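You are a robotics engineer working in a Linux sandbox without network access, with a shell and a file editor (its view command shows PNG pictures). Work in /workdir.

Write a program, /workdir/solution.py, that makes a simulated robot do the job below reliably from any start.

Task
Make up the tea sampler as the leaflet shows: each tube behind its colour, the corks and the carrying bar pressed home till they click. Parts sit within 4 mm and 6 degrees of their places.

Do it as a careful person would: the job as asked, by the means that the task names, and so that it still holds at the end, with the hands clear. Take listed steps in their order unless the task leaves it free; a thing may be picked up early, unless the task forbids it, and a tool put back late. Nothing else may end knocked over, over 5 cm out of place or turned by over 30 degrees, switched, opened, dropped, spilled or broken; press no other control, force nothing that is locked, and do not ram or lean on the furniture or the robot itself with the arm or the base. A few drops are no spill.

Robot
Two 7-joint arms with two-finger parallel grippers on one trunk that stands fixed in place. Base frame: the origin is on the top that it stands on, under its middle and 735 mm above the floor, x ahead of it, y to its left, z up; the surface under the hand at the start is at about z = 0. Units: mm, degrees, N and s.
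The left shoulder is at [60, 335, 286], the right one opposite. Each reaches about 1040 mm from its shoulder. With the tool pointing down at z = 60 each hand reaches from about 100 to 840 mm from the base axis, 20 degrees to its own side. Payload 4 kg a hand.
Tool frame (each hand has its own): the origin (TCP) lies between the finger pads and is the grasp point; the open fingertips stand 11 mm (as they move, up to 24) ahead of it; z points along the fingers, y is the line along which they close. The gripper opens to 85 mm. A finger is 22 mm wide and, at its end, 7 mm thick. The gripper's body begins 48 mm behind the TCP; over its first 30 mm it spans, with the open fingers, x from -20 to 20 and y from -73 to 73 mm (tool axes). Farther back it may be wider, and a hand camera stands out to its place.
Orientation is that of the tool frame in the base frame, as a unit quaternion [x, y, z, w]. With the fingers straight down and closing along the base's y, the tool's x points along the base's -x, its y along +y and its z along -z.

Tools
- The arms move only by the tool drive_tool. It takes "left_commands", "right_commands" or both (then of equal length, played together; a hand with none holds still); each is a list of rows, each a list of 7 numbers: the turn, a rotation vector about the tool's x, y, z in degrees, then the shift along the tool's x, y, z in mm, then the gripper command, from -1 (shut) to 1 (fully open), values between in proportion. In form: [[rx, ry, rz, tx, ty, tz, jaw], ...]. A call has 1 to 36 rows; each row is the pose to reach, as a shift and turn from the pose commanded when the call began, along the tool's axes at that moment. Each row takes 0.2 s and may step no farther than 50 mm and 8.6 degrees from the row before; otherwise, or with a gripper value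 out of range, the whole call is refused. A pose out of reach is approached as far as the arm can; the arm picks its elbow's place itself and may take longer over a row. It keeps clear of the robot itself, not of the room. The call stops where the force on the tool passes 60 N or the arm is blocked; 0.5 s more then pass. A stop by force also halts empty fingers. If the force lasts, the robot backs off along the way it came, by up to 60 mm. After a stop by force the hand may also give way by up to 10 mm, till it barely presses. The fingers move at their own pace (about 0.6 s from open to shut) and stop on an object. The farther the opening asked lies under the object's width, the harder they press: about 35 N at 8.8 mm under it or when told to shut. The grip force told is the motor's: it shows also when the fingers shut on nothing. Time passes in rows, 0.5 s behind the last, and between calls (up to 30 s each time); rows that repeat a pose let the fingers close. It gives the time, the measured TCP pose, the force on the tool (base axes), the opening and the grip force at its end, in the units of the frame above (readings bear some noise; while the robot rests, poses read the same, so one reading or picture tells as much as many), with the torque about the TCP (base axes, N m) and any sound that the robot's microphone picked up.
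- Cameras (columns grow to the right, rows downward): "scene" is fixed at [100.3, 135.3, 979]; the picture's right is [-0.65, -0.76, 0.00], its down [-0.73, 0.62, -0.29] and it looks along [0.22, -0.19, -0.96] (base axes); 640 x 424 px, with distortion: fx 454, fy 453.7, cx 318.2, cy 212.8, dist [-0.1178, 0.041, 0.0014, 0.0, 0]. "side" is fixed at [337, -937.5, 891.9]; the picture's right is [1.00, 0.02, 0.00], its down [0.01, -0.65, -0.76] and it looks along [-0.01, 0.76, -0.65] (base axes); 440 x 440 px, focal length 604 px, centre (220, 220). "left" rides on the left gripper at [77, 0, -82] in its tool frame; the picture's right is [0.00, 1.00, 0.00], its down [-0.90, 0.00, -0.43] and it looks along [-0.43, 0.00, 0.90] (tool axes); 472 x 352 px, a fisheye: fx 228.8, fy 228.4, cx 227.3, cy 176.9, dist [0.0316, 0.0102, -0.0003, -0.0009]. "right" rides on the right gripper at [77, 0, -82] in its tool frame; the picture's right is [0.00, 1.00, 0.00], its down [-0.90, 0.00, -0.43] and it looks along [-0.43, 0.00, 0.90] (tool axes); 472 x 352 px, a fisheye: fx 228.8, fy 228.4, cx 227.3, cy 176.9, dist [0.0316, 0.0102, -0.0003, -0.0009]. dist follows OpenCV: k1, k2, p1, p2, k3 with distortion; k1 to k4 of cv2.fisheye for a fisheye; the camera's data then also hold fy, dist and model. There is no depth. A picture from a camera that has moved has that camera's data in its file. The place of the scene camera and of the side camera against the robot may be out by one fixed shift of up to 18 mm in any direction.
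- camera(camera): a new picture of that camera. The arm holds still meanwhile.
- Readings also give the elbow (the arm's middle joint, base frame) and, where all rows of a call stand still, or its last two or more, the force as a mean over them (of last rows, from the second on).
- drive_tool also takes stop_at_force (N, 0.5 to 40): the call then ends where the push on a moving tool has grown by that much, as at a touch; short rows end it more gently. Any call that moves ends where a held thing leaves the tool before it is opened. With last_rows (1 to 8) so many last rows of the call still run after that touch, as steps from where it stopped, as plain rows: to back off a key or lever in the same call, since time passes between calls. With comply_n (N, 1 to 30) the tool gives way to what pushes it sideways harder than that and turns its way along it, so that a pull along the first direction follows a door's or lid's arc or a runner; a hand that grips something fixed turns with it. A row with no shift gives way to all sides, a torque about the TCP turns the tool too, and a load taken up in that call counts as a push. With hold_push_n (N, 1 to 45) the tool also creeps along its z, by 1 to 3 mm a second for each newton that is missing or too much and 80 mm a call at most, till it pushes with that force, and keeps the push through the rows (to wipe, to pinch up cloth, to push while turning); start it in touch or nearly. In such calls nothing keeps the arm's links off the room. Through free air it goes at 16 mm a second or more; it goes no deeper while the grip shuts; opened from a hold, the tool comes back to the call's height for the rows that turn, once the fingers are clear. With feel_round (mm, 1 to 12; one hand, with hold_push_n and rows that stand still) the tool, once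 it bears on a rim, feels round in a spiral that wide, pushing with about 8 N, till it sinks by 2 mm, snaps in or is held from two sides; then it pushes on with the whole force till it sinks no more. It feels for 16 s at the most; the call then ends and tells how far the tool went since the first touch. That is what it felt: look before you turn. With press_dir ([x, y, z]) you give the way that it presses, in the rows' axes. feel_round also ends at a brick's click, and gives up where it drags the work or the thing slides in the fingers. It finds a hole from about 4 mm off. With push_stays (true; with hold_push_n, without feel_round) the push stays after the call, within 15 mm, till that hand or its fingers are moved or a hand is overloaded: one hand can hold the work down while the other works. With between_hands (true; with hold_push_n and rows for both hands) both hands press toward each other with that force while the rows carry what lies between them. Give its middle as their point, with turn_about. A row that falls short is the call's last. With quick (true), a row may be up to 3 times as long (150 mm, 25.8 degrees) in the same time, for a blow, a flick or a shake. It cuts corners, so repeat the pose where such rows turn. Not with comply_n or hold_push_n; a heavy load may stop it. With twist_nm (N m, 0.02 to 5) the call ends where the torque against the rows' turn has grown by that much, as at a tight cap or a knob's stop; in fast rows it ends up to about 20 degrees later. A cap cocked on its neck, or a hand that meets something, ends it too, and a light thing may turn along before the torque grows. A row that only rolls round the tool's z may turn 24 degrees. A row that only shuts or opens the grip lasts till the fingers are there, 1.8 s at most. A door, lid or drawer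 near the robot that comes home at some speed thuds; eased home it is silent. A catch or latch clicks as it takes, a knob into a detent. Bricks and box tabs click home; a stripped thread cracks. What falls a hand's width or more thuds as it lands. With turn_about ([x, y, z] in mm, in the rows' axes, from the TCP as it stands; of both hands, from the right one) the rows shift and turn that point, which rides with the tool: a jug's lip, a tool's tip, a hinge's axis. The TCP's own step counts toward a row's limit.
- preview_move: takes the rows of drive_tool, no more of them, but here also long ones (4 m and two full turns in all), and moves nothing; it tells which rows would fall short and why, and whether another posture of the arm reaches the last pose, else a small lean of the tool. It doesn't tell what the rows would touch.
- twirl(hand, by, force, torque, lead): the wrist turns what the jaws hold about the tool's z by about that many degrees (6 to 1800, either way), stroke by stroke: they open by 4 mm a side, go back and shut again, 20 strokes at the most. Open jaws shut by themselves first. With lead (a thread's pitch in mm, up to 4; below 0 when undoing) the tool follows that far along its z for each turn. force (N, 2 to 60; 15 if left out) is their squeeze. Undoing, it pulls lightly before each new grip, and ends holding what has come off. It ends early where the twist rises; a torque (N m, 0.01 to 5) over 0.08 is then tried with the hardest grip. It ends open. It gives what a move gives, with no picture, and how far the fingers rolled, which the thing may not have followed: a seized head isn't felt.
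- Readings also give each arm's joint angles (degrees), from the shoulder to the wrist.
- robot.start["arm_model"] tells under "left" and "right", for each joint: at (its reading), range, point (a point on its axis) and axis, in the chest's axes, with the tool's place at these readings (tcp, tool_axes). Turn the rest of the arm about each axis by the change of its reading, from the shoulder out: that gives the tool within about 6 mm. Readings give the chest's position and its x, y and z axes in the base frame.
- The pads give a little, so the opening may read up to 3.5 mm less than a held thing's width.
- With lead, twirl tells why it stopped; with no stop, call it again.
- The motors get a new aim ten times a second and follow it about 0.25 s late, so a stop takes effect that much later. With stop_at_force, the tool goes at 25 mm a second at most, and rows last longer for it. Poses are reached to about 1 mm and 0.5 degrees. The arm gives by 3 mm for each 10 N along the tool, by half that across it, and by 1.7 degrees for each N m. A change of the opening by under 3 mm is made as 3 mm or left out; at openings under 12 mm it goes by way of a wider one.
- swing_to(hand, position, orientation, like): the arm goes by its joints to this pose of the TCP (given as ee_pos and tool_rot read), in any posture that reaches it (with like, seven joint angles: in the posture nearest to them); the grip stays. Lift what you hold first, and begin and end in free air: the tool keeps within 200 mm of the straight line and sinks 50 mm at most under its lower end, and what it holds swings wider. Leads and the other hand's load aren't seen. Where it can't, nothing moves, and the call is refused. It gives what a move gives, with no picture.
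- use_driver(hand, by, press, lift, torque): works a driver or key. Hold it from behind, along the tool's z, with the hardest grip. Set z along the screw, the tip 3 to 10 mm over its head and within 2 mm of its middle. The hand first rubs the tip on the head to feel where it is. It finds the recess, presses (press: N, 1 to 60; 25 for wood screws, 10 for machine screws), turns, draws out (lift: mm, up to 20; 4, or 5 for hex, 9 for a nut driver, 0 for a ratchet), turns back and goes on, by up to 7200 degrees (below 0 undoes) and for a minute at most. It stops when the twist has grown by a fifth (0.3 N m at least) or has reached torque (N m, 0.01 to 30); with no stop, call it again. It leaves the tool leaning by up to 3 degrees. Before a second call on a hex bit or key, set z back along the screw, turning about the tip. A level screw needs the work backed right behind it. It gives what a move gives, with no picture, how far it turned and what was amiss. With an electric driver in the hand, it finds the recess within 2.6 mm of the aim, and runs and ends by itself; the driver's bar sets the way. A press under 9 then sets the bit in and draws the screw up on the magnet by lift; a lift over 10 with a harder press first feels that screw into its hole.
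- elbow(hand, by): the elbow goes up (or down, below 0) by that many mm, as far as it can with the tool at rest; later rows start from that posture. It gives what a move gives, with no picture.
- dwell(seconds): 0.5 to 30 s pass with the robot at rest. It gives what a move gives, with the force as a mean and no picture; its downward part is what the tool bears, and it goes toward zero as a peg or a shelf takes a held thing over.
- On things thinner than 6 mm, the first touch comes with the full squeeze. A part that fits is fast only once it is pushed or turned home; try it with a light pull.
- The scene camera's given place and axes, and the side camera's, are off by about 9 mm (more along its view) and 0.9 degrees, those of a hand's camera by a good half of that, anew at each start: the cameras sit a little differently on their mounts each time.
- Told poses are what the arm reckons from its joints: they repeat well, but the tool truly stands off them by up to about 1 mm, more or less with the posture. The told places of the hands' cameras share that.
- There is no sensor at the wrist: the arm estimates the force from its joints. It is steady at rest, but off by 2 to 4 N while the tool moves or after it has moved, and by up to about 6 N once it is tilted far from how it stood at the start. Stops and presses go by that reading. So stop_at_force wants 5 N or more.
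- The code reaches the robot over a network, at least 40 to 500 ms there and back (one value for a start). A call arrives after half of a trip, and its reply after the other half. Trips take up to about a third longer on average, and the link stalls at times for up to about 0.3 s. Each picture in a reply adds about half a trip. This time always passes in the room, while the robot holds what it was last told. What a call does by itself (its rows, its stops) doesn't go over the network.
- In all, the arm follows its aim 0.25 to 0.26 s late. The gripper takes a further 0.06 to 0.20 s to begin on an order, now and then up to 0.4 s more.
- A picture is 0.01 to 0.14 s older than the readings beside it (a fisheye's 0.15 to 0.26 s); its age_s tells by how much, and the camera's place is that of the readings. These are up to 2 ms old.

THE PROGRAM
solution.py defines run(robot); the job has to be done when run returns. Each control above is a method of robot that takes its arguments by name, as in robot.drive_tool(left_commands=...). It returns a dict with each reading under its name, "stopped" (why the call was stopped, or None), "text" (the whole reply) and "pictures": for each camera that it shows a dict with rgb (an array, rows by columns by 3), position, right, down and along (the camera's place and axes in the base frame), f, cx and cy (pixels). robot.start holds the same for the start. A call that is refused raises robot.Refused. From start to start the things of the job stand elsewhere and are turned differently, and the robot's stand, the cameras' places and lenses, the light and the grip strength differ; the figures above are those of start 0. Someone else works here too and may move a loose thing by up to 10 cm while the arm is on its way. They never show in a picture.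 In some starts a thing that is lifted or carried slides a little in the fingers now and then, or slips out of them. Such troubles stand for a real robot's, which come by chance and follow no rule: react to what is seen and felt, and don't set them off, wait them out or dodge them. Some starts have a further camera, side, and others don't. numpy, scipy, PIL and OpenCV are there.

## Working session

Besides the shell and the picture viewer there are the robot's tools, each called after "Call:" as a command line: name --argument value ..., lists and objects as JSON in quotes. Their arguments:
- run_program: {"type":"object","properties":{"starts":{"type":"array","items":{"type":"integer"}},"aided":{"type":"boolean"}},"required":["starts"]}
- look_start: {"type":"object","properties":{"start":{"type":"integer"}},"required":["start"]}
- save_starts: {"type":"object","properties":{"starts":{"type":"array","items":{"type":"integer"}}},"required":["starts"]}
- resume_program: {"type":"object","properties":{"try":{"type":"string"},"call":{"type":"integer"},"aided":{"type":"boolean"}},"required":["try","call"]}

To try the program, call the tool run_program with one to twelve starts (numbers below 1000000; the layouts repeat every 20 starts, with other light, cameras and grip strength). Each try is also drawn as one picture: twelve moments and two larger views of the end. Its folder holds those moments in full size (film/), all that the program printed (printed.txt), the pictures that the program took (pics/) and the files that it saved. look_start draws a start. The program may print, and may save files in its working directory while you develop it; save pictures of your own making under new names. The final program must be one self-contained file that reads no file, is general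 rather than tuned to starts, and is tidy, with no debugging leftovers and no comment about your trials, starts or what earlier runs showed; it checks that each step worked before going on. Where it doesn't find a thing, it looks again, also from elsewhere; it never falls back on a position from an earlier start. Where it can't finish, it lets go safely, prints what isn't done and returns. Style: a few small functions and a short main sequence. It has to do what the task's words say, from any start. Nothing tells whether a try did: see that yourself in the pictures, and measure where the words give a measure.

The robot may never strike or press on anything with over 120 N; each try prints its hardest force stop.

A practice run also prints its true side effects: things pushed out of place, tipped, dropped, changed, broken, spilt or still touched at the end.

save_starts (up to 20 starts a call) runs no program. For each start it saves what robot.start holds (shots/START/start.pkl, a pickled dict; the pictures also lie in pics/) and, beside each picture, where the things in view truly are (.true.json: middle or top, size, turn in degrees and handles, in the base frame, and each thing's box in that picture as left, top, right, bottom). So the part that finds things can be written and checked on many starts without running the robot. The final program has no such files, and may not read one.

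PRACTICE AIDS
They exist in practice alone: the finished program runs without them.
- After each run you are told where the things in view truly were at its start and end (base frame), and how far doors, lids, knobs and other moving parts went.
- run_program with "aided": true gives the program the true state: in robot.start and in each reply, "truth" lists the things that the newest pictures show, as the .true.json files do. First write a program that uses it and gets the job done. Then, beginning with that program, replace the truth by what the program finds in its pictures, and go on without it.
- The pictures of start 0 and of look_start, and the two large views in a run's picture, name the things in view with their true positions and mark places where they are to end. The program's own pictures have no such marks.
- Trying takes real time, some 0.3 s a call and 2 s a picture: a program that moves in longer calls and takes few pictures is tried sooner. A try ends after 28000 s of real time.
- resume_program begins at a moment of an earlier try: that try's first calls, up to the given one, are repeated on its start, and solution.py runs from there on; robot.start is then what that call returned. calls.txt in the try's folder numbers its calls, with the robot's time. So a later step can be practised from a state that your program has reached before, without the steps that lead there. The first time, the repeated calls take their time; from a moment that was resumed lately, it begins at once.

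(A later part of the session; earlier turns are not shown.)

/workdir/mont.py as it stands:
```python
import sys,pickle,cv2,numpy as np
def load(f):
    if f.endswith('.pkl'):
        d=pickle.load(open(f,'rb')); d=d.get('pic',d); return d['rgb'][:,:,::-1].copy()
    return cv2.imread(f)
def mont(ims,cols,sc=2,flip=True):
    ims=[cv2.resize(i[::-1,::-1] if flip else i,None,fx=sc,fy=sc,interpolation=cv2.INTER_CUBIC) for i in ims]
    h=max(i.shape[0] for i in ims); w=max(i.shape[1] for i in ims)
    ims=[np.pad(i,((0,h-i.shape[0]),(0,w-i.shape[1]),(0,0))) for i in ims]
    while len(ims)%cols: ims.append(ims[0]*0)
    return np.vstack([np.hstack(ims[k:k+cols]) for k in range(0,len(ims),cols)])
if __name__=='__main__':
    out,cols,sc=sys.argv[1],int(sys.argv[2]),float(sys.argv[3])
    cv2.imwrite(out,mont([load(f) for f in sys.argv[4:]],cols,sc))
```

Call:
run_program --starts '[130,131,132,133,134,135,136,137,138,139,140,141]'

```text
start 130: the program ran to its end; ended at 810 s after 473 calls; force stops 0; side effects: none; picture: runs/028_start130/film.png
truly, at the start (base frame, mm): hole plate middle [311.0, -104.0, 21.0], turned -90.0 degrees; green tea tube middle [291.0, 96.0, 57.0], turned -90.0 degrees; yellow tea tube middle [291.0, 216.0, 57.0], turned -90.0 degrees; red tea tube middle [391.0, 126.0, 57.0], turned -90.0 degrees; blue tea tube middle [291.0, 156.0, 57.0], turned -90.0 degrees; white tea tube middle [391.0, 186.0, 57.0], turned -90.0 degrees; cork middle [301.0, -304.0, 22.0], turned -90.0 degrees; cork middle [301.0, -364.0, 22.0], turned -90.0 degrees; cork middle [301.0, -424.0, 22.0], turned -90.0 degrees; cork middle [381.0, -334.0, 22.0], turned -90.0 degrees; cork middle [381.0, -394.0, 22.0], turned -90.0 degrees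; carrying bar middle [241.0, -104.0, 26.0], turned -90.0 degrees; sampler leaflet middle [626.0, -223.0, 133.0], turned -91.0 degrees; sampler rack middle [413.0, -104.0, 79.0], turned -90.0 degrees; sampler work board middle [351.0, -104.0, 16.0], turned -90.0 degrees
truly, at the end (base frame, mm): hole plate middle [422.0, -103.0, 71.0], turned -90.0 degrees; green tea tube middle [421.0, -18.0, 75.0], turned -90.0 degrees; yellow tea tube middle [421.0, -61.0, 75.0], turned -90.0 degrees; red tea tube middle [422.0, -104.0, 75.0], turned -90.0 degrees; blue tea tube middle [422.0, -147.0, 75.0], turned -90.0 degrees; white tea tube middle [422.0, -190.0, 75.0], turned -81.0 degrees; cork middle [422.0, -147.0, 123.0], turned -120.0 degrees; cork middle [422.0, -104.0, 123.0], turned -90.0 degrees; cork middle [421.0, -61.0, 123.0], turned -90.0 degrees; cork middle [422.0, -190.0, 123.0], turned -90.0 degrees; cork middle [421.0, -18.0, 123.0], turned -90.0 degrees; carrying bar middle [421.0, -104.0, 147.0], turned -90.0 degrees; sampler leaflet middle [626.0, -223.0, 133.0], turned -91.0 degrees; sampler work board middle [351.0, -104.0, 16.0], turned -90.0 degrees; sampler rack middle [414.0, -104.0, 79.0], turned -90.0 degrees
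carrying bar: it slipped from the fingers
carrying bar: it slipped from the fingers
carrying bar: the fingers missed it
carrying bar: it doesn't go in
All parts are in their places.

start 131: the program ran to its end; ended at 582 s after 348 calls; force stops 0; side effects: none; picture: runs/028_start131/film.png
truly, at the start (base frame, mm): hole plate middle [263.0, 13.0, 21.0], turned -92.0 degrees; green tea tube middle [241.0, 196.0, 57.0], turned -90.0 degrees; yellow tea tube middle [241.0, 316.0, 57.0], turned -90.0 degrees; red tea tube middle [341.0, 226.0, 57.0], turned -90.0 degrees; blue tea tube middle [241.0, 256.0, 57.0], turned -90.0 degrees; white tea tube middle [341.0, 286.0, 57.0], turned -90.0 degrees; cork middle [236.0, -194.0, 22.0], turned -42.0 degrees; cork middle [251.0, -264.0, 22.0], turned -90.0 degrees; cork middle [251.0, -324.0, 22.0], turned -90.0 degrees; cork middle [331.0, -234.0, 22.0], turned -90.0 degrees; cork middle [331.0, -294.0, 22.0], turned -90.0 degrees; carrying bar middle [191.0, -4.0, 26.0], turned -90.0 degrees; sampler leaflet middle [574.0, -116.0, 133.0], turned -92.0 degrees; sampler rack middle [363.0, -4.0, 79.0], turned -90.0 degrees; sampler work board middle [301.0, -4.0, 16.0], turned -90.0 degrees
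truly, at the end (base frame, mm): hole plate middle [371.0, -4.0, 71.0], turned -90.0 degrees; green tea tube middle [371.0, 82.0, 75.0], turned -90.0 degrees; yellow tea tube middle [371.0, 39.0, 75.0], turned -90.0 degrees; red tea tube middle [372.0, -4.0, 75.0], turned -90.0 degrees; blue tea tube middle [372.0, -48.0, 75.0], turned -90.0 degrees; white tea tube middle [372.0, -90.0, 75.0], turned -90.0 degrees; cork middle [372.0, -48.0, 123.0], turned -101.0 degrees; cork middle [372.0, -4.0, 123.0], turned -151.0 degrees; cork middle [371.0, 82.0, 123.0], turned -119.0 degrees; cork middle [372.0, -90.0, 123.0], turned -90.0 degrees; cork middle [371.0, 39.0, 123.0], turned -90.0 degrees; carrying bar middle [371.0, -4.0, 147.0], turned -90.0 degrees; sampler leaflet middle [574.0, -116.0, 133.0], turned -92.0 degrees; sampler work board middle [301.0, -4.0, 16.0], turned -90.0 degrees; sampler rack middle [364.0, -4.0, 79.0], turned -90.0 degrees
All parts are in their places.

start 132: the program ran to its end; ended at 726 s after 358 calls; force stops 0; side effects: none; picture: runs/028_start132/film.png
truly, at the start (base frame, mm): hole plate middle [311.0, -4.0, 21.0], turned -90.0 degrees; green tea tube middle [291.0, 196.0, 57.0], turned -90.0 degrees; yellow tea tube middle [291.0, 316.0, 57.0], turned -90.0 degrees; red tea tube middle [391.0, 226.0, 57.0], turned -90.0 degrees; blue tea tube middle [291.0, 256.0, 57.0], turned -90.0 degrees; white tea tube middle [391.0, 286.0, 57.0], turned -90.0 degrees; cork middle [301.0, -204.0, 22.0], turned -90.0 degrees; cork middle [301.0, -264.0, 22.0], turned -90.0 degrees; cork middle [288.0, -308.0, 22.0], turned 1.0 degrees; cork middle [381.0, -234.0, 22.0], turned -90.0 degrees; cork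 middle [381.0, -294.0, 22.0], turned -90.0 degrees; carrying bar middle [241.0, -4.0, 26.0], turned -90.0 degrees; sampler leaflet middle [623.0, -101.0, 133.0], turned -89.0 degrees; sampler rack middle [413.0, -4.0, 79.0], turned -90.0 degrees; sampler work board middle [351.0, -4.0, 16.0], turned -90.0 degrees
truly, at the end (base frame, mm): hole plate middle [422.0, -3.0, 71.0], turned -90.0 degrees; green tea tube middle [422.0, 83.0, 75.0], turned -90.0 degrees; yellow tea tube middle [421.0, 39.0, 75.0], turned -89.0 degrees; red tea tube middle [422.0, -4.0, 75.0], turned -90.0 degrees; blue tea tube middle [421.0, -47.0, 75.0], turned -90.0 degrees; white tea tube middle [422.0, -90.0, 75.0], turned -90.0 degrees; cork middle [422.0, -4.0, 123.0], turned -90.0 degrees; cork middle [422.0, -90.0, 123.0], turned -90.0 degrees; cork middle [422.0, 83.0, 123.0], turned -59.0 degrees; cork middle [421.0, -47.0, 123.0], turned -90.0 degrees; cork middle [421.0, 39.0, 123.0], turned -90.0 degrees; carrying bar middle [421.0, -4.0, 147.0], turned -90.0 degrees; sampler leaflet middle [623.0, -101.0, 133.0], turned -89.0 degrees; sampler work board middle [351.0, -4.0, 16.0], turned -90.0 degrees; sampler rack middle [414.0, -4.0, 79.0], turned -90.0 degrees
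cork: none is in sight
All parts are in their places.

start 133: the program ran to its end; ended at 701 s after 341 calls; force stops 0; side effects: none; picture: runs/028_start133/film.png
truly, at the start (base frame, mm): hole plate middle [311.0, -4.0, 21.0], turned -90.0 degrees; green tea tube middle [291.0, 196.0, 57.0], turned -90.0 degrees; yellow tea tube middle [291.0, 316.0, 57.0], turned -90.0 degrees; red tea tube middle [391.0, 226.0, 57.0], turned -90.0 degrees; blue tea tube middle [291.0, 256.0, 57.0], turned -90.0 degrees; white tea tube middle [391.0, 286.0, 57.0], turned -90.0 degrees; cork middle [301.0, -204.0, 22.0], turned -90.0 degrees; cork middle [301.0, -264.0, 22.0], turned -90.0 degrees; cork middle [282.0, -326.0, 22.0], turned 99.0 degrees; cork middle [381.0, -234.0, 22.0], turned -90.0 degrees; cork middle [365.0, -289.0, 22.0], turned -10.0 degrees; carrying bar middle [241.0, -4.0, 26.0], turned -90.0 degrees; sampler rack middle [413.0, -4.0, 79.0], turned -90.0 degrees; sampler work board middle [351.0, -4.0, 16.0], turned -90.0 degrees; sampler leaflet middle [627.0, -129.0, 133.0], turned -90.0 degrees
truly, at the end (base frame, mm): hole plate middle [422.0, -3.0, 71.0], turned -90.0 degrees; green tea tube middle [422.0, 82.0, 75.0], turned -91.0 degrees; yellow tea tube middle [422.0, 40.0, 75.0], turned -90.0 degrees; red tea tube middle [422.0, -4.0, 75.0], turned -90.0 degrees; blue tea tube middle [422.0, -46.0, 75.0], turned -90.0 degrees; white tea tube middle [422.0, -89.0, 75.0], turned -101.0 degrees; cork middle [422.0, -46.0, 123.0], turned -90.0 degrees; cork middle [422.0, -4.0, 123.0], turned -90.0 degrees; cork middle [422.0, 82.0, 123.0], turned 68.0 degrees; cork middle [422.0, -89.0, 123.0], turned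 -90.0 degrees; cork middle [422.0, 39.0, 123.0], turned -9.0 degrees; carrying bar middle [421.0, -4.0, 147.0], turned -90.0 degrees; sampler leaflet middle [627.0, -129.0, 133.0], turned -90.0 degrees; sampler work board middle [351.0, -4.0, 16.0], turned -90.0 degrees; sampler rack middle [414.0, -4.0, 79.0], turned -90.0 degrees
All parts are in their places.

start 134: the program ran to its end; ended at 787 s after 418 calls; force stops 0; side effects: none; picture: runs/028_start134/film.png
truly, at the start (base frame, mm): hole plate middle [311.0, -54.0, 21.0], turned -90.0 degrees; green tea tube middle [291.0, 146.0, 57.0], turned -90.0 degrees; yellow tea tube middle [291.0, 266.0, 57.0], turned -90.0 degrees; red tea tube middle [391.0, 176.0, 57.0], turned -90.0 degrees; blue tea tube middle [291.0, 206.0, 57.0], turned -90.0 degrees; white tea tube middle [391.0, 236.0, 57.0], turned -90.0 degrees; cork middle [291.0, -247.0, 22.0], turned -4.0 degrees; cork middle [301.0, -314.0, 22.0], turned -90.0 degrees; cork middle [301.0, -374.0, 22.0], turned -90.0 degrees; cork middle [381.0, -284.0, 22.0], turned -90.0 degrees; cork middle [381.0, -344.0, 22.0], turned -90.0 degrees; carrying bar middle [241.0, -54.0, 26.0], turned -90.0 degrees; sampler leaflet middle [618.0, -156.0, 133.0], turned -91.0 degrees; sampler rack middle [413.0, -54.0, 79.0], turned -90.0 degrees; sampler work board middle [351.0, -54.0, 16.0], turned -90.0 degrees
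truly, at the end (base frame, mm): hole plate middle [421.0, -54.0, 71.0], turned -90.0 degrees; green tea tube middle [421.0, 32.0, 75.0], turned -90.0 degrees; yellow tea tube middle [422.0, -11.0, 75.0], turned -90.0 degrees; red tea tube middle [422.0, -54.0, 75.0], turned -80.0 degrees; blue tea tube middle [422.0, -97.0, 75.0], turned -90.0 degrees; white tea tube middle [422.0, -140.0, 75.0], turned -90.0 degrees; cork middle [422.0, -54.0, 123.0], turned -8.0 degrees; cork middle [422.0, -11.0, 123.0], turned -90.0 degrees; cork middle [421.0, 32.0, 123.0], turned -90.0 degrees; cork middle [422.0, -140.0, 123.0], turned -90.0 degrees; cork middle [422.0, -97.0, 123.0], turned -90.0 degrees; carrying bar middle [421.0, -54.0, 147.0], turned -90.0 degrees; sampler leaflet middle [618.0, -156.0, 133.0], turned -91.0 degrees; sampler work board middle [351.0, -54.0, 16.0], turned -90.0 degrees; sampler rack middle [414.0, -54.0, 79.0], turned -90.0 degrees
carrying bar: it slipped from the fingers
carrying bar: it slipped from the fingers
All parts are in their places.

start 135: the program ran to its end; ended at 653 s after 344 calls; force stops 0; side effects: none; picture: runs/028_start135/film.png
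truly, at the start (base frame, mm): hole plate middle [311.0, -4.0, 21.0], turned -90.0 degrees; green tea tube middle [291.0, 196.0, 57.0], turned -90.0 degrees; yellow tea tube middle [291.0, 316.0, 57.0], turned -90.0 degrees; red tea tube middle [391.0, 226.0, 57.0], turned -90.0 degrees; blue tea tube middle [291.0, 256.0, 57.0], turned -90.0 degrees; white tea tube middle [391.0, 286.0, 57.0], turned -90.0 degrees; cork middle [301.0, -204.0, 22.0], turned -90.0 degrees; cork middle [301.0, -264.0, 22.0], turned -90.0 degrees; cork middle [306.0, -337.0, 22.0], turned 35.0 degrees; cork middle [381.0, -234.0, 22.0], turned -90.0 degrees; cork middle [381.0, -294.0, 22.0], turned -90.0 degrees; carrying bar middle [241.0, -4.0, 26.0], turned -90.0 degrees; sampler leaflet middle [624.0, -124.0, 133.0], turned -88.0 degrees; sampler rack middle [413.0, -4.0, 79.0], turned -90.0 degrees; sampler work board middle [351.0, -4.0, 16.0], turned -90.0 degrees
truly, at the end (base frame, mm): hole plate middle [421.0, -3.0, 71.0], turned -90.0 degrees; green tea tube middle [422.0, 82.0, 75.0], turned -90.0 degrees; yellow tea tube middle [422.0, 39.0, 75.0], turned -90.0 degrees; red tea tube middle [422.0, -3.0, 75.0], turned -90.0 degrees; blue tea tube middle [422.0, -47.0, 75.0], turned -90.0 degrees; white tea tube middle [422.0, -90.0, 75.0], turned -90.0 degrees; cork middle [422.0, -47.0, 123.0], turned -90.0 degrees; cork middle [422.0, -3.0, 123.0], turned -90.0 degrees; cork middle [422.0, 82.0, 123.0], turned 35.0 degrees; cork middle [422.0, -90.0, 123.0], turned -90.0 degrees; cork middle [422.0, 39.0, 123.0], turned -90.0 degrees; carrying bar middle [421.0, -4.0, 147.0], turned -90.0 degrees; sampler leaflet middle [624.0, -124.0, 133.0], turned -88.0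 degrees; sampler work board middle [351.0, -4.0, 16.0], turned -90.0 degrees; sampler rack middle [414.0, -4.0, 79.0], turned -90.0 degrees
All parts are in their places.

start 136: the program ran to its end; ended at 562 s after 343 calls; force stops 0; side effects: none; picture: runs/028_start136/film.png
truly, at the start (base frame, mm): hole plate middle [311.0, -104.0, 21.0], turned -90.0 degrees; green tea tube middle [291.0, 96.0, 57.0], turned -90.0 degrees; yellow tea tube middle [291.0, 216.0, 57.0], turned -90.0 degrees; red tea tube middle [391.0, 126.0, 57.0], turned -90.0 degrees; blue tea tube middle [291.0, 156.0, 57.0], turned -90.0 degrees; white tea tube middle [391.0, 186.0, 57.0], turned -90.0 degrees; cork middle [297.0, -316.0, 22.0], turned 103.0 degrees; cork middle [301.0, -364.0, 22.0], turned -90.0 degrees; cork middle [301.0, -424.0, 22.0], turned -90.0 degrees; cork middle [381.0, -334.0, 22.0], turned -90.0 degrees; cork middle [381.0, -394.0, 22.0], turned -90.0 degrees; carrying bar middle [241.0, -104.0, 26.0], turned -90.0 degrees; sampler rack middle [413.0, -104.0, 79.0], turned -90.0 degrees; sampler work board middle [351.0, -104.0, 16.0], turned -90.0 degrees; sampler leaflet middle [616.0, -224.0, 133.0], turned -90.0 degrees
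truly, at the end (base frame, mm): hole plate middle [422.0, -103.0, 71.0], turned -90.0 degrees; green tea tube middle [422.0, -17.0, 75.0], turned -90.0 degrees; yellow tea tube middle [422.0, -60.0, 75.0], turned -90.0 degrees; red tea tube middle [422.0, -103.0, 75.0], turned -90.0 degrees; blue tea tube middle [422.0, -146.0, 75.0], turned -90.0 degrees; white tea tube middle [421.0, -190.0, 75.0], turned -90.0 degrees; cork middle [421.0, -190.0, 123.0], turned 74.0 degrees; cork middle [422.0, -60.0, 123.0], turned -90.0 degrees; cork middle [422.0, -17.0, 123.0], turned -90.0 degrees; cork middle [422.0, -146.0, 123.0], turned -90.0 degrees; cork middle [422.0, -103.0, 123.0], turned -90.0 degrees; carrying bar middle [421.0, -104.0, 147.0], turned -90.0 degrees; sampler leaflet middle [616.0, -224.0, 133.0], turned -90.0 degrees; sampler work board middle [351.0, -104.0, 16.0], turned -90.0 degrees; sampler rack middle [414.0, -104.0, 79.0], turned -90.0 degrees
All parts are in their places.

start 137: the program ran to its end; ended at 540 s after 342 calls; force stops 0; side effects: none; picture: runs/028_start137/film.png
truly, at the start (base frame, mm): hole plate middle [311.0, -54.0, 21.0], turned -90.0 degrees; green tea tube middle [291.0, 146.0, 57.0], turned -90.0 degrees; yellow tea tube middle [291.0, 266.0, 57.0], turned -90.0 degrees; red tea tube middle [391.0, 176.0, 57.0], turned -90.0 degrees; blue tea tube middle [291.0, 206.0, 57.0], turned -90.0 degrees; white tea tube middle [391.0, 236.0, 57.0], turned -90.0 degrees; cork middle [301.0, -254.0, 22.0], turned -90.0 degrees; cork middle [301.0, -314.0, 22.0], turned -90.0 degrees; cork middle [319.0, -392.0, 22.0], turned 149.0 degrees; cork middle [397.0, -282.0, 22.0], turned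 87.0 degrees; cork middle [388.0, -356.0, 22.0], turned -132.0 degrees; carrying bar middle [241.0, -54.0, 26.0], turned -90.0 degrees; sampler work board middle [351.0, -54.0, 16.0], turned -90.0 degrees; sampler rack middle [413.0, -54.0, 79.0], turned -90.0 degrees; sampler leaflet middle [629.0, -171.0, 133.0], turned -89.0 degrees
truly, at the end (base frame, mm): hole plate middle [422.0, -53.0, 71.0], turned -90.0 degrees; green tea tube middle [422.0, 33.0, 75.0], turned -90.0 degrees; yellow tea tube middle [421.0, -11.0, 75.0], turned -90.0 degrees; red tea tube middle [422.0, -54.0, 75.0], turned -99.0 degrees; blue tea tube middle [422.0, -97.0, 75.0], turned -90.0 degrees; white tea tube middle [422.0, -140.0, 75.0], turned -90.0 degrees; cork middle [422.0, -140.0, 123.0], turned -90.0 degrees; cork middle [421.0, -11.0, 123.0], turned -90.0 degrees; cork middle [422.0, 33.0, 123.0], turned 149.0 degrees; cork middle [422.0, -97.0, 123.0], turned 117.0 degrees; cork middle [422.0, -54.0, 123.0], turned -132.0 degrees; carrying bar middle [421.0, -54.0, 147.0], turned -90.0 degrees; sampler leaflet middle [629.0, -171.0, 133.0], turned -89.0 degrees; sampler work board middle [351.0, -54.0, 16.0], turned -90.0 degrees; sampler rack middle [414.0, -54.0, 79.0], turned -90.0 degrees
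All parts are in their places.

start 138: the program ran to its end; ended at 563 s after 346 calls; force stops 0; side effects: none; picture: runs/028_start138/film.png
truly, at the start (base frame, mm): hole plate middle [311.0, -4.0, 21.0], turned -90.0 degrees; green tea tube middle [291.0, 196.0, 57.0], turned -90.0 degrees; yellow tea tube middle [291.0, 316.0, 57.0], turned -90.0 degrees; red tea tube middle [391.0, 226.0, 57.0], turned -90.0 degrees; blue tea tube middle [291.0, 256.0, 57.0], turned -90.0 degrees; white tea tube middle [391.0, 286.0, 57.0], turned -90.0 degrees; cork middle [301.0, -204.0, 22.0], turned -90.0 degrees; cork middle [301.0, -264.0, 22.0], turned -90.0 degrees; cork middle [311.0, -334.0, 22.0], turned -151.0 degrees; cork middle [381.0, -234.0, 22.0], turned -90.0 degrees; cork middle [390.0, -296.0, 22.0], turned 145.0 degrees; carrying bar middle [241.0, -4.0, 26.0], turned -90.0 degrees; sampler rack middle [414.0, -4.0, 79.0], turned -90.0 degrees; sampler work board middle [351.0, -4.0, 16.0], turned -90.0 degrees; sampler leaflet middle [622.0, -141.0, 133.0], turned -88.0 degrees
truly, at the end (base frame, mm): hole plate middle [422.0, -3.0, 71.0], turned -90.0 degrees; green tea tube middle [422.0, 82.0, 75.0], turned -90.0 degrees; yellow tea tube middle [422.0, 39.0, 75.0], turned -90.0 degrees; red tea tube middle [422.0, -4.0, 75.0], turned -90.0 degrees; blue tea tube middle [422.0, -47.0, 75.0], turned -90.0 degrees; white tea tube middle [422.0, -90.0, 75.0], turned -90.0 degrees; cork middle [422.0, -90.0, 123.0], turned -90.0 degrees; cork middle [422.0, -4.0, 123.0], turned -90.0 degrees; cork middle [422.0, 82.0, 123.0], turned -151.0 degrees; cork middle [422.0, -47.0, 123.0], turned -90.0 degrees; cork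 middle [422.0, 39.0, 123.0], turned 146.0 degrees; carrying bar middle [421.0, -4.0, 147.0], turned -90.0 degrees; sampler leaflet middle [622.0, -141.0, 133.0], turned -88.0 degrees; sampler work board middle [351.0, -4.0, 16.0], turned -90.0 degrees; sampler rack middle [414.0, -4.0, 79.0], turned -90.0 degrees
All parts are in their places.

start 139: the program ran to its end; ended at 587 s after 343 calls; force stops 0; side effects: none; picture: runs/028_start139/film.png
truly, at the start (base frame, mm): hole plate middle [311.0, -54.0, 21.0], turned -90.0 degrees; green tea tube middle [291.0, 146.0, 57.0], turned -90.0 degrees; yellow tea tube middle [291.0, 266.0, 57.0], turned -90.0 degrees; red tea tube middle [391.0, 176.0, 57.0], turned -90.0 degrees; blue tea tube middle [291.0, 206.0, 57.0], turned -90.0 degrees; white tea tube middle [391.0, 236.0, 57.0], turned -90.0 degrees; cork middle [289.0, -274.0, 22.0], turned 90.0 degrees; cork middle [301.0, -314.0, 22.0], turned -90.0 degrees; cork middle [301.0, -374.0, 22.0], turned -90.0 degrees; cork middle [381.0, -284.0, 22.0], turned -90.0 degrees; cork middle [387.0, -334.0, 22.0], turned -59.0 degrees; carrying bar middle [241.0, -54.0, 26.0], turned -90.0 degrees; sampler work board middle [351.0, -54.0, 16.0], turned -90.0 degrees; sampler rack middle [413.0, -54.0, 79.0], turned -90.0 degrees; sampler leaflet middle [626.0, -198.0, 133.0], turned -89.0 degrees
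truly, at the end (base frame, mm): hole plate middle [421.0, -54.0, 71.0], turned -90.0 degrees; green tea tube middle [421.0, 32.0, 75.0], turned -90.0 degrees; yellow tea tube middle [421.0, -11.0, 75.0], turned -90.0 degrees; red tea tube middle [422.0, -54.0, 75.0], turned -90.0 degrees; blue tea tube middle [422.0, -97.0, 75.0], turned -90.0 degrees; white tea tube middle [421.0, -140.0, 75.0], turned -90.0 degrees; cork middle [422.0, -97.0, 123.0], turned 61.0 degrees; cork middle [421.0, -11.0, 123.0], turned -120.0 degrees; cork middle [421.0, 32.0, 123.0], turned -90.0 degrees; cork middle [421.0, -140.0, 123.0], turned -90.0 degrees; cork middle [422.0, -54.0, 123.0], turned -60.0 degrees; carrying bar middle [421.0, -54.0, 147.0], turned -90.0 degrees; sampler leaflet middle [626.0, -198.0, 133.0], turned -89.0 degrees; sampler work board middle [351.0, -54.0, 16.0], turned -90.0 degrees; sampler rack middle [414.0, -54.0, 79.0], turned -90.0 degrees
All parts are in their places.

start 140: the program ran to its end; ended at 667 s after 372 calls; force stops 0; side effects: none; picture: runs/028_start140/film.png
truly, at the start (base frame, mm): hole plate middle [311.0, -4.0, 21.0], turned -90.0 degrees; green tea tube middle [291.0, 196.0, 57.0], turned -90.0 degrees; yellow tea tube middle [291.0, 316.0, 57.0], turned -90.0 degrees; red tea tube middle [391.0, 226.0, 57.0], turned -90.0 degrees; blue tea tube middle [291.0, 256.0, 57.0], turned -90.0 degrees; white tea tube middle [391.0, 286.0, 57.0], turned -90.0 degrees; cork middle [297.0, -191.0, 22.0], turned 29.0 degrees; cork middle [301.0, -264.0, 22.0], turned -90.0 degrees; cork middle [301.0, -324.0, 22.0], turned -90.0 degrees; cork middle [381.0, -234.0, 22.0], turned -90.0 degrees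; cork middle [381.0, -294.0, 22.0], turned -90.0 degrees; carrying bar middle [241.0, -4.0, 26.0], turned -90.0 degrees; sampler rack middle [413.0, -4.0, 79.0], turned -90.0 degrees; sampler work board middle [351.0, -4.0, 16.0], turned -90.0 degrees; sampler leaflet middle [614.0, -133.0, 133.0], turned -90.0 degrees
truly, at the end (base frame, mm): hole plate middle [421.0, -4.0, 71.0], turned -90.0 degrees; green tea tube middle [421.0, 82.0, 75.0], turned -90.0 degrees; yellow tea tube middle [421.0, 39.0, 75.0], turned -84.0 degrees; red tea tube middle [421.0, -4.0, 75.0], turned -90.0 degrees; blue tea tube middle [422.0, -46.0, 75.0], turned -90.0 degrees; white tea tube middle [421.0, -90.0, 75.0], turned -90.0 degrees; cork middle [422.0, -46.0, 123.0], turned 7.0 degrees; cork middle [421.0, -4.0, 123.0], turned -90.0 degrees; cork middle [421.0, 82.0, 123.0], turned -90.0 degrees; cork middle [421.0, -90.0, 123.0], turned -90.0 degrees; cork middle [421.0, 39.0, 123.0], turned -90.0 degrees; carrying bar middle [421.0, -4.0, 147.0], turned -90.0 degrees; sampler leaflet middle [614.0, -133.0, 133.0], turned -90.0 degrees; sampler work board middle [351.0, -4.0, 16.0], turned -90.0 degrees; sampler rack middle [414.0, -4.0, 79.0], turned -90.0 degrees
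hole plate: it slipped from the fingers
All parts are in their places.

start 141: the program ran to its end; ended at 593 s after 350 calls; force stops 0; side effects: none; picture: runs/028_start141/film.png
truly, at the start (base frame, mm): hole plate middle [317.0, 30.0, 21.0], turned -82.0 degrees; green tea tube middle [291.0, 246.0, 57.0], turned -90.0 degrees; yellow tea tube middle [291.0, 366.0, 57.0], turned -90.0 degrees; red tea tube middle [391.0, 276.0, 57.0], turned -90.0 degrees; blue tea tube middle [291.0, 306.0, 57.0], turned -90.0 degrees; white tea tube middle [391.0, 336.0, 57.0], turned -90.0 degrees; cork middle [315.0, -146.0, 22.0], turned -95.0 degrees; cork middle [301.0, -214.0, 22.0], turned -90.0 degrees; cork middle [301.0, -274.0, 22.0], turned -90.0 degrees; cork middle [381.0, -184.0, 22.0], turned -90.0 degrees; cork middle [381.0, -244.0, 22.0], turned -90.0 degrees; carrying bar middle [241.0, 46.0, 26.0], turned -90.0 degrees; sampler rack middle [414.0, 46.0, 79.0], turned -90.0 degrees; sampler work board middle [351.0, 46.0, 16.0], turned -90.0 degrees; sampler leaflet middle [627.0, -57.0, 133.0], turned -90.0 degrees
truly, at the end (base frame, mm): hole plate middle [422.0, 47.0, 71.0], turned -90.0 degrees; green tea tube middle [422.0, 132.0, 75.0], turned -90.0 degrees; yellow tea tube middle [422.0, 89.0, 75.0], turned -90.0 degrees; red tea tube middle [422.0, 46.0, 75.0], turned -90.0 degrees; blue tea tube middle [422.0, 3.0, 75.0], turned -90.0 degrees; white tea tube middle [422.0, -40.0, 75.0], turned -90.0 degrees; cork middle [422.0, -40.0, 123.0], turned -96.0 degrees; cork middle [422.0, 89.0, 123.0], turned -88.0 degrees; cork middle [422.0, 132.0, 123.0], turned -90.0 degrees; cork middle [422.0, 3.0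, 123.0], turned -90.0 degrees; cork middle [422.0, 46.0, 123.0], turned -90.0 degrees; carrying bar middle [421.0, 46.0, 147.0], turned -90.0 degrees; sampler leaflet middle [627.0, -57.0, 133.0], turned -90.0 degrees; sampler work board middle [351.0, 46.0, 16.0], turned -90.0 degrees; sampler rack middle [414.0, 46.0, 79.0], turned -90.0 degrees
All parts are in their places.
```

```bash
cd /workdir && python3 summ.py runs/028*; for s in 130 134; do echo == $s; awk '/bar_outline/{f=1} f' runs/028_start$s/log.txt | cut -c1-330 | sed -e 's/ el \[.*j [-0-9 ]*//' | head -75; done
```

```text
028_start130 #333 587.0 r line_up ['stopped in row 5 (right hand): the held thing left the tool; the com|carrying bar: it slipped from the fingers|is_in_place carrying bar 0 False|#353 617.3 r line_up ['stopped in row 5 (right hand): the held thing left the tool; the com|carrying bar: it slipped from the fingers|is_in_place carrying bar 0 False|carrying bar: the fingers missed it|RIM carrying bar [ 0.01 0.27 -0.15] |RIM carrying bar [ 0.36 0.59 -0.25] |RIM carrying bar [ 0.03 -0.16 0.75] |RIM carrying bar [0.09 0.15 0.65] |RIM carrying bar [0.18 0.4 0.65] |RIM carrying bar [0.45 0.41 0.75] |RIM carrying bar [0.09 0.55 0.65] |carrying bar: it doesn't go in|#437 752.1 r put_back ['heard: thud', 'stopped in row 5 (right hand): the held thing left th|is_in_place carrying bar 0 False
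028_start131 
028_start132 SLID hole plate[-0.1, -0.2, -3.5, 0.2, 0.0, 0.1]|cork: none is in sight
028_start133 
028_start134 RIM cork [0.7 0.3 0.9] |RIM cork [0.57 0.08 1.18] |RIM cork [ 0.13 -0.36 1.22] |#361 687.8 r line_up ['stopped in row 4 (right hand): the held thing left the tool; the com|carrying bar: it slipped from the fingers|is_in_place carrying bar 0 False|#382 723.8 r line_up ['heard: thud', 'stopped in row 5 (right hand): the held thing left th|carrying bar: it slipped from the fingers|is_in_place carrying bar 0 False
028_start135 
028_start136 
028_start137 
028_start138 
028_start139 SLID cork[0.3, -0.0, 2.4, -0.0, 0.0, 0.0]
028_start140 #37 63.2 r line_up ['stopped in row 4 (right hand): the held thing left the tool; the com|hole plate: it slipped from the fingers|is_in_place hole plate 0 False
028_start141 SLID cork[0.1, 0.0, 2.7, 0.0, 0.0, 0.0]
== 130
    locate bar_outline [ 240.9  -104.01   32.08   -0.62    0.     -0.28] score 0.73 d [ 0.26 -0.2  -1.92 -0.62 -0.   -0.26] 
#329 580.8 r pick  {'stop_at_force': 12} [240.6, -104.0, 67.4] F [0.4, -3.2, -1.4] w 31.6 0.0
#330 582.9 r pick  {'stop_at_force': 8} [241.1, -103.9, 40.9] F [-1.0, 0.4, 0.7] w 31.6 0.0
#331 584.2 r pick   [241.2, -103.8, 41.1] F [-1.4, 0.0, 1.0] w 17.9 29.5
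#332 585.5 r pick   [241.0, -104.1, 71.1] F [-0.7, 0.5, -1.8] w 17.9 29.7
    pick carrying bar held [ 0.2  -0.   -9.02  0.13  0.   90.21]
#333 587.0 r line_up   [241.1, -104.4, 198.1] F [0.5, -1.1, -1.5] w 0.0 24.5['stopped in row 5 (right hand): the held thing left the tool; the commanded pose is now the measured one']
PRINT carrying bar: it slipped from the fingers
#334 588.4 r is_in_place   [240.6, -103.8, 239.9] F [-0.1, -1.4, 0.1] w 0.0 24.7
#335 589.4 r is_in_place swing_to  [240.7, -103.9, 239.8] F [-0.2, -1.4, 0.1] w 0.0 24.1
#336 591.4 r is_in_place   [421.1, -104.5, 229.8] F [0.9, -0.6, 0.3] w 0.0 23.9
#337 PIC 077_r_is_in_place
    look_at_rack rack [ 421.11 -104.1    -0.1 ] share 0.87
    locate bar_outline [ 419.04 -105.81  155.5     0.      0.     -0.1 ] score 0.19 d [-2.07 -1.71  0.    0.    0.    0.  ] 
#338 592.8 r is_in_place   [406.0, -84.0, 229.9] F [0.2, -0.2, -1.3] w 0.0 24.2
#339 PIC 078_r_is_in_place
    look_at_rack rack [ 421.03 -103.9    -0.32] share 0.86
    locate bar_outline [ 423.04 -108.3   155.5     0.      0.     -0.32] score 0.15 d [ 2.03 -4.39  0.    0.    0.    0.  ] 
    is_in_place carrying bar 0 False
#340 595.3 r find   [290.4, -152.9, 259.9] F [-0.7, -0.6, 0.4] w 84.6 0.0
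#341 PIC 079_r_find
#342 597.9 r find   [290.8, -152.6, 259.7] F [0.8, -1.7, 0.0] w 84.6 0.0
#343 PIC 080_r_find
    search (235,-104):0.80 (380,-107):0.65 (380,-80):0.60 (235,-73):0.57
    choose_grip turn -90 tilt -0 reach 288
#344 600.7 r inspect   [234.7, -104.3, 199.8] F [1.3, 0.6, -0.8] w 32.4 0.1
#345 PIC 081_r_inspect
#346 602.2 r inspect   [234.4, -79.1, 199.8] F [0.6, -2.2, -0.7] w 32.4 0.1
#347 607.6 r inspect  {'stop_at_force': 12} [234.5, -79.6, 88.6] F [-3.0, -0.2, 1.1] w 32.0 0.0
#348 PIC 082_r_inspect
    locate bar_outline [ 235.98 -104.35   31.16   -0.9     0.     -0.36] score 0.75 d [ 1.45  0.02 -2.84 -0.9  -0.   -0.04] 
#349 610.8 r pick  {'stop_at_force': 12} [236.2, -104.7, 66.0] F [0.1, -1.7, 1.4] w 32.0 0.1
#350 613.0 r pick  {'stop_at_force': 8} [236.1, -104.3, 40.3] F [-0.4, -1.8, -0.8] w 32.0 0.1
#351 614.5 r pick   [236.1, -104.3, 40.4] F [-0.4, -1.8, -1.0] w 17.9 29.5
#352 615.8 r pick   [235.9, -104.3, 70.2] F [1.6, 0.3, -0.5] w 17.9 30.3
    pick carrying bar held [ 0.06  0.   -9.24  0.   -0.13 89.96]
#353 617.3 r line_up   [235.8, -104.4, 200.3] F [-0.1, -0.4, -2.3] w 0.0 22.4['stopped in row 5 (right hand): the held thing left the tool; the commanded pose is now the measured one']
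PRINT carrying bar: it slipped from the fingers
#354 618.4 r is_in_place   [235.8, -104.5, 240.1] F [-1.1, -0.1, -1.4] w 0.0 22.9
#355 619.8 r is_in_place swing_to  [235.6, -104.4, 240.0] F [-0.7, -0.3, -2.1] w 0.0 23.0
#356 621.7 r is_in_place   [421.6, -104.4, 229.8] F [-1.1, -0.6, 0.7] w 0.0 22.5
#357 PIC 083_r_is_in_place
    look_at_rack rack [ 421.05 -104.03   -0.23] share 0.86
    locate bar_outline [ 419.19 -105.93  155.5     0.      0.     -0.23] score 0.18 d [-1.85 -1.9   0.    0.    0.    0.  ] 
#358 623.2 r is_in_place   [405.8, -84.1, 229.9] F [0.1, -1.6, -0.4] w 0.0 22.5
#359 PIC 084_r_is_in_place
    look_at_rack rack [ 420.48 -103.98   -0.37] share 0.90
    locate bar_outline [ 421.69 -108.32  155.5     0.      0.     -0.37] score 0.16 d [ 1.24 -4.33  0.    0.    0.    0.  ] 
    is_in_place carrying bar 0 False
#360 625.7 r find   [350.8, -53.4, 279.8] F [-1.2, -0.5, -0.4] w 85.0 0.1
#361 PIC 085_r_find
#362 628.1 r find   [350.7, -53.6, 280.5] F [0.1, 0.8, -0.6] w 85.0 0.0
#363 PIC 086_r_find
    search (270,-105):0.73 (290,-64):0.64 (379,-105):0.62 (280,-130):0.61
    choose_grip turn -90 tilt -0 reach 311
#364 631.1 r inspect   [269.4, -104.9, 199.9] F [1.4, 0.1, -0.5] w 31.6 0.0
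#365 PIC 087_r_inspect
#366 632.5 r inspect   [270.3, -79.4, 199.9] F [0.1, -1.0, 0.6] w 31.6 0.0
#367 637.9 r inspect  {'stop_at_force': 12} [270.2, -79.5, 88.7] F [-1.2, -0.4, 0.0] w 31.6 0.1
#368 PIC 088_r_inspect
    locate bar_outline [ 268.49 -105.28   23.88   -0.93    0.02   -1.86] score 0.74 d [ -1.45  -0.82 -10.12  -0.93   0.     0.01] 
#369 641.5 r pick  {'stop_at_force': 12} [267.8, -105.9, 58.8] F [-0.1, -0.7, -1.1] w 31.6 0.1
#370 643.6 r pick  {'stop_at_force': 8} [268.4, -105.6, 32.5] F [-1.0, -0.6, 0.1] w 31.6 0.0
#371 644.9 r pick   [268.6, -105.6, 33.0] F [-0.9, -1.1, 0.2] w 23.0 29.9
#372 646.2 r pick   [268.6, -105.6, 33.0] F [-0.8, -1.0, -0.2] w 31.6 0.0
PRINT carrying bar: the fingers missed it
#373 648.1 r find   [268.3, -105.3, 200.3] F [-0.8, -0.8, -1.3] w 31.6 0.1
#374 650.4 r find   [320.4, -103.0, 239.7] F [-0.4, -0.3, 0.9] w 85.0 0.0
#375 PIC 089_r_find
#376 652.9 r find   [320.2, -103.0, 240.0] F [0.5, -0.9, 1.4] w 85.0 0.1
#377 PIC 090_r_find
    search (271,-103):0.72 (380,-78):0.64 (379,-110):0.63 (273,-64):0.63
    choose_grip turn -90 tilt -0 reach 313
#378 655.4 r inspect   [271.7, -103.2, 199.8] F [-0.8, -2.6, -0.1] w 32.0 0.1
#379 PIC 091_r_inspect
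== 134
    locate bar_outline [241.21 -53.81  33.24  -0.49   0.    -0.22] score 0.84 d [ 0.26 -0.1  -0.76 -0.49  0.    0.04] 
#357 680.8 r pick  {'stop_at_force': 12} [241.0, -53.6, 68.2] F [0.8, -0.1, 2.1] w 31.9 0.0
#358 683.0 r pick  {'stop_at_force': 8} [241.2, -53.9, 42.0] F [1.1, 0.0, 1.7] w 31.9 0.2
#359 684.7 r pick   [241.2, -53.9, 42.1] F [1.4, 0.3, 1.6] w 18.0 34.4
#360 686.3 r pick   [241.3, -53.5, 72.0] F [0.4, 0.9, 1.6] w 18.0 34.4
    pick carrying bar held [-0.09  0.   -8.86  0.13 -0.13 90.11]
#361 687.8 r line_up   [241.3, -54.0, 184.4] F [0.8, 0.9, 0.8] w 0.0 27.6['stopped in row 4 (right hand): the held thing left the tool; the commanded pose is now the measured one']
PRINT carrying bar: it slipped from the fingers
#362 689.2 r is_in_place   [241.0, -54.3, 240.1] F [-0.3, -0.8, 2.2] w 0.0 27.1
#363 690.9 r is_in_place swing_to  [241.0, -54.2, 239.8] F [-0.8, 0.2, 0.4] w 0.0 28.3
#364 693.0 r is_in_place   [422.1, -55.0, 229.4] F [0.0, -0.3, 1.3] w 0.0 28.1
#365 PIC 081_r_is_in_place
    look_at_rack rack [421.58 -54.83  -0.26] share 0.94
    locate bar_outline [424.39 -55.84 155.5    0.     0.    -0.26] score 0.14 d [ 2.82 -1.    0.    0.    0.    0.  ] 
#366 694.9 r is_in_place   [406.9, -34.6, 229.5] F [1.1, -0.5, 1.6] w 0.0 27.4
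#367 PIC 082_r_is_in_place
    look_at_rack rack [421.46 -54.58  -0.27] share 1.00
    locate bar_outline [419.33 -52.43 155.5    0.     0.    -0.27] score 0.13 d [-2.14  2.15  0.    0.    0.   -0.  ] 
    is_in_place carrying bar 0 False
#368 697.6 r find   [291.0, -103.8, 259.8] F [-0.1, -0.5, 0.4] w 85.2 0.0
#369 PIC 083_r_find
#370 700.5 r find   [291.2, -103.6, 260.0] F [-0.9, 0.5, 0.9] w 85.2 0.1
#371 PIC 084_r_find
    search (172,-47):0.70 (380,-62):0.64 (381,-32):0.63 (198,-42):0.62
    choose_grip turn -90 tilt -0 reach 315
#372 703.7 r inspect   [171.7, -47.5, 199.9] F [1.2, 0.5, 1.4] w 31.6 0.0
#373 PIC 085_r_inspect
#374 705.5 r inspect   [172.3, -22.5, 200.0] F [-0.1, -0.6, 1.2] w 31.6 0.1
#375 711.0 r inspect  {'stop_at_force': 12} [172.1, -22.2, 89.0] F [0.3, -0.4, 2.3] w 31.6 0.1
#376 PIC 086_r_inspect
    locate bar_outline [166.31 -49.15  21.05   0.21  -0.    -0.46] score 0.80 d [ -5.67  -1.78 -12.95   0.21  -0.    -0.19] 
#377 714.9 r pick  {'stop_at_force': 12} [166.6, -49.0, 57.9] F [0.5, 0.8, 3.0] w 31.6 0.0
#378 717.1 r pick  {'stop_at_force': 8} [166.4, -49.4, 31.2] F [-1.2, -1.1, 1.2] w 31.6 0.0
#379 718.6 r pick   [166.4, -49.4, 31.3] F [-1.9, 0.7, 2.3] w 18.0 34.4
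#380 720.2 r pick   [165.9, -49.6, 61.6] F [-0.9, -0.2, 0.2] w 18.0 34.6
    pick carrying bar held [ -0.23  -0.   -10.25   0.    -0.13  90.19]
#381 722.1 r line_up   [165.9, -49.3, 199.5] F [0.4, -0.6, -0.2] w 18.0 35.0
#382 723.8 r line_up   [291.5, -54.7, 201.1] F [0.7, -1.4, 2.7] w 0.0 28.0['heard: thud', 'stopped in row 5 (right hand): the held thing left the tool; the commanded pose is now the measured one']
PRINT carrying bar: it slipped from the fingers
#383 725.0 r is_in_place   [291.4, -54.5, 240.3] F [-0.9, 1.0, 1.0] w 0.0 28.6
#384 726.5 r is_in_place swing_to  [291.3, -54.5, 240.2] F [2.2, 1.5, -0.1] w 0.0 28.2
#385 728.4 r is_in_place   [422.0, -54.6, 229.7] F [0.3, -2.1, 2.7] w 0.0 28.1
#386 PIC 087_r_is_in_place
    look_at_rack rack [421.75 -54.65  -0.25] share 0.96
    locate bar_outline [424.46 -55.66 155.5    0.     0.    -0.25] score 0.15 d [ 2.71 -1.    0.    0.    0.    0.  ] 
#387 730.1 r is_in_place   [406.8, -34.8, 230.1] F [-0.7, -1.3, 1.6] w 0.0 28.3
#388 PIC 088_r_is_in_place
    look_at_rack rack [421.43 -54.61  -0.23] share 1.00
    locate bar_outline [421.11 -55.21 155.5    0.     0.    -0.23] score 0.11 d [-0.31 -0.61  0.    0.    0.   -0.  ] 
    is_in_place carrying bar 0 False
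#389 733.1 r find   [351.9, -4.6, 280.3] F [0.4, -0.2, 0.6] w 85.2 0.0
#390 PIC 089_r_find
#391 735.9 r find   [351.9, -4.8, 280.5] F [2.1, -1.2, 0.6] w 85.2 0.1
#392 PIC 090_r_find
    search (290,-59):0.79 (291,-14):0.64 (380,-62):0.61 (381,-30):0.58
    choose_grip turn -90 tilt -0 reach 365
#393 739.1 r inspect   [290.5, -58.3, 200.1] F [-0.7, -0.4, 1.7] w 31.6 0.1
#394 PIC 091_r_inspect
#395 740.8 r inspect   [290.8, -33.3, 200.3] F [0.5, 0.0, 0.2] w 31.6 0.1
#396 746.3 r inspect  {'stop_at_force': 12} [290.6, -33.8, 89.0] F [0.4, 0.9, 3.1] w 31.6 0.1
#397 PIC 092_r_inspect
    locate bar_outline [292.16 -58.16  33.39  -0.46   0.01  -0.9 ] score 0.87 d [ 1.75  0.41 -0.61 -0.46  0.   -0.67] 
#398 749.8 r pick  {'stop_at_force': 12} [292.0, -58.6, 68.3] F [1.2, 0.0, 1.5] w 31.6 0.1
#399 752.0 r pick  {'stop_at_force': 8} [292.3, -58.3, 42.4] F [1.9, -0.4, 2.7] w 31.6 0.0
#400 753.7 r pick   [292.4, -58.2, 42.4] F [0.4, 0.8, 1.5] w 18.0 35.2
#401 755.3 r pick   [292.3, -58.3, 72.6] F [0.2, -0.2, -0.1] w 18.0 34.6
    pick carrying bar held [-0.04  0.   -9.01  0.26 -0.13 90.23]
#402 757.1 r line_up   [291.8, -58.6, 199.9] F [-0.6, 0.8, 1.1] w 18.0 35.0
#403 758.4 r line_up   [291.6, -54.2, 199.5] F [-0.1, 0.6, 1.0] w 18.0 34.9
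#404 PIC 093_r_line_up
    look_at_rack rack [421.72 -54.57  -0.19] share 1.00
    see_held carrying bar slid [0. 0. 0. 0. 0. 0.]
#405 760.8 r enter   [422.8, -54.7, 200.2] F [0.1, 1.5, 1.5] w 18.0 34.7
       err [ 1.04 -0.1   0.19] [-0.    0.    0.02]
#406 762.6 r enter  {'stop_at_force': 8} [421.4, -54.9, 184.0] F [0.6, 0.4, 1.7] w 18.0 34.9
```

```bash
cd /workdir && awk '/^#379 PIC/{f=1} f' runs/028_start130/log.txt | cut -c1-230 | sed -e 's/ el \[.*j [-0-9 ]*//' | grep -v -E "^ +err|look_at_rack|see_held| r (line_up|enter) " | head -60; grep -c "slipped" runs/02[02-8]*/log.txt | grep -v ":0"; cd runs/028_start130; ls *_r_*pkl | tail -30; python3 ../../mont.py ../../v/a.png 3 1.3 082_r*.pkl 088_r*.pkl 091_r*.pkl 092_r*.pkl 093_r*.pkl 102_r*.pkl
```

```text
#379 PIC 091_r_inspect
#380 656.9 r inspect   [272.5, -78.1, 199.9] F [0.7, -0.3, 2.0] w 32.0 0.0
#381 662.2 r inspect  {'stop_at_force': 12} [272.2, -78.0, 88.9] F [0.0, -0.6, 0.8] w 32.0 0.1
#382 PIC 092_r_inspect
    locate bar_outline [ 272.26 -106.34   25.95    0.22   -0.     -2.34] score 0.76 d [ 0.89 -3.29 -8.05  0.22 -0.   -0.48] 
#383 665.7 r pick  {'stop_at_force': 12} [272.2, -106.6, 60.7] F [-1.5, -1.1, 1.8] w 32.0 0.1
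#384 667.8 r pick  {'stop_at_force': 8} [272.0, -106.4, 35.1] F [-0.3, -0.8, -2.3] w 32.0 0.1
#385 669.4 r pick   [272.1, -106.3, 35.0] F [-0.2, -1.1, -2.5] w 17.9 29.4
#386 670.7 r pick   [272.1, -106.4, 65.0] F [-0.1, -3.4, -1.8] w 17.9 29.7
    pick carrying bar held [-0.    0.   -9.05  0.12  0.26 90.17]
#389 PIC 093_r_line_up
    enter carrying bar False off [ 0.01  0.27 -0.15] clicked False
#396 PIC 094_r_line_up
    enter carrying bar False off [ 0.36  0.59 -0.25] clicked False
#403 PIC 095_r_line_up
    enter carrying bar False off [ 0.03 -0.16  0.75] clicked False
#410 PIC 096_r_line_up
    enter carrying bar False off [0.09 0.15 0.65] clicked False
#417 PIC 097_r_line_up
    enter carrying bar False off [0.18 0.4  0.65] clicked False
#424 PIC 098_r_line_up
    enter carrying bar False off [0.45 0.41 0.75] clicked False
#431 PIC 099_r_line_up
    enter carrying bar False off [0.09 0.55 0.65] clicked False
PRINT carrying bar: it doesn't go in
#435 749.4 r put_back   [421.1, -101.9, 200.0] F [-0.9, -1.5, 1.0] w 17.9 30.1
#436 750.4 r put_back swing_to  [421.1, -101.8, 200.1] F [-0.9, -1.6, 0.9] w 17.9 29.9
#437 752.1 r put_back   [272.1, -106.5, 200.2] F [0.5, 0.2, -0.3] w 0.0 23.9['heard: thud', 'stopped in row 5 (right hand): the held thing left the tool; the commanded pose is now the m
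#438 753.2 r is_in_place   [272.2, -106.5, 239.9] F [-1.2, -1.9, -1.3] w 0.0 23.4
#439 754.3 r is_in_place swing_to  [272.1, -106.5, 239.7] F [-1.1, -2.0, -1.3] w 0.0 24.0
#440 756.0 r is_in_place   [421.9, -104.8, 229.9] F [-0.2, -1.0, -0.7] w 0.0 23.6
#441 PIC 100_r_is_in_place
    locate bar_outline [ 419.06 -103.82  155.5     0.      0.     -0.23] score 0.18 d [-2.01  0.29  0.    0.    0.   -0.  ] 
#442 757.5 r is_in_place   [405.9, -84.1, 229.9] F [-0.9, -0.2, -0.1] w 0.0 23.6
#443 PIC 101_r_is_in_place
    locate bar_outline [ 421.64 -108.33  155.5     0.      0.     -0.35] score 0.16 d [ 1.18 -4.16  0.    0.    0.   -0.  ] 
    is_in_place carrying bar 0 False
#444 760.0 r find   [289.6, -153.6, 259.9] F [-1.0, -1.4, 0.7] w 85.0 0.0
#445 PIC 102_r_find
#446 762.4 r find   [290.1, -153.4, 259.7] F [0.2, 0.0, -0.8] w 85.0 0.0
#447 PIC 103_r_find
    search (301,-106):0.74 (379,-107):0.63 (380,-80):0.59 (300,-75):0.55
    choose_grip turn -90 tilt -0 reach 331
#448 765.1 r inspect   [301.3, -106.2, 200.0] F [-0.5, -0.5, 1.1] w 32.0 0.1
#449 PIC 104_r_inspect
#450 766.5 r inspect   [300.9, -81.4, 199.5] F [-0.2, -0.5, 1.6] w 32.0 0.0
#451 771.9 r inspect  {'stop_at_force': 12} [300.3, -81.4, 89.0] F [0.0, 0.0, 0.4] w 32.0 0.1
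#452 PIC 105_r_inspect
    locate bar_outline [ 302.37 -105.87   31.38   -0.47   -0.      0.86] score 0.76 d [ 0.91  0.54 -2.62 -0.47  0.   -0.29] 
#453 775.2 r pick  {'stop_at_force': 12} [302.4, -105.7, 66.2] F [0.6, -2.2, -0.6] w 32.0 0.0
#454 777.4 r pick  {'stop_at_force': 8} [302.2, -106.1, 40.4] F [-0.6, -1.8, -1.2] w 32.0 0.2
#455 778.9 r pick   [302.1, -106.1, 40.3] F [-0.5, -1.8, -1.4] w 17.9 29.4
#456 780.2 r pick   [302.2, -105.6, 70.8] F [-0.4, -3.4, 1.6] w 17.9 29.5
    pick carrying bar held [-0.2  -0.   -8.92 -0.13 -0.13 90.05]
#459 PIC 106_r_line_up
    enter carrying bar True off [ 0.01  0.14 -4.82] clicked False
#463 792.9 r insert  {'stop_at_force': 8} [421.6, -103.7, 164.3] F [-1.2, 0.7, 0.2] w 17.9 29.9['stopped in row 4 (right hand): touch']
#464 794.8 r press  {'hold_push_n': 12} [421.7, -103.7, 164.2] F [-3.5, 0.3, 11.9] w 17.9 29.7
#465 796.7 r press  {'hold_push_n': 18} [421.7, -103.6, 164.1] F [-3.5, -0.6, 17.2] w 17.9 30.1
#466 798.6 r press  {'hold_push_n': 24} [421.5, -103.8, 163.3] F [-5.4, -1.3, 23.3] w 17.9 29.8['heard: snap']
runs/022_start36/log.txt:1
runs/026_start117/log.txt:1
runs/026_start129/log.txt:1
runs/027_start119/log.txt:1
runs/028_start130/log.txt:2
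runs/028_start134/log.txt:2
runs/028_start140/log.txt:1
078_r_is_in_place.pkl
079_r_find.pkl
080_r_find.pkl
081_r_inspect.pkl
082_r_inspect.pkl
083_r_is_in_place.pkl
084_r_is_in_place.pkl
085_r_find.pkl
086_r_find.pkl
087_r_inspect.pkl
088_r_inspect.pkl
089_r_find.pkl
090_r_find.pkl
091_r_inspect.pkl
092_r_inspect.pkl
093_r_line_up.pkl
094_r_line_up.pkl
095_r_line_up.pkl
096_r_line_up.pkl
097_r_line_up.pkl
098_r_line_up.pkl
099_r_line_up.pkl
100_r_is_in_place.pkl
101_r_is_in_place.pkl
102_r_find.pkl
103_r_find.pkl
104_r_inspect.pkl
105_r_inspect.pkl
106_r_line_up.pkl
107_r_is_in_place.pkl
```

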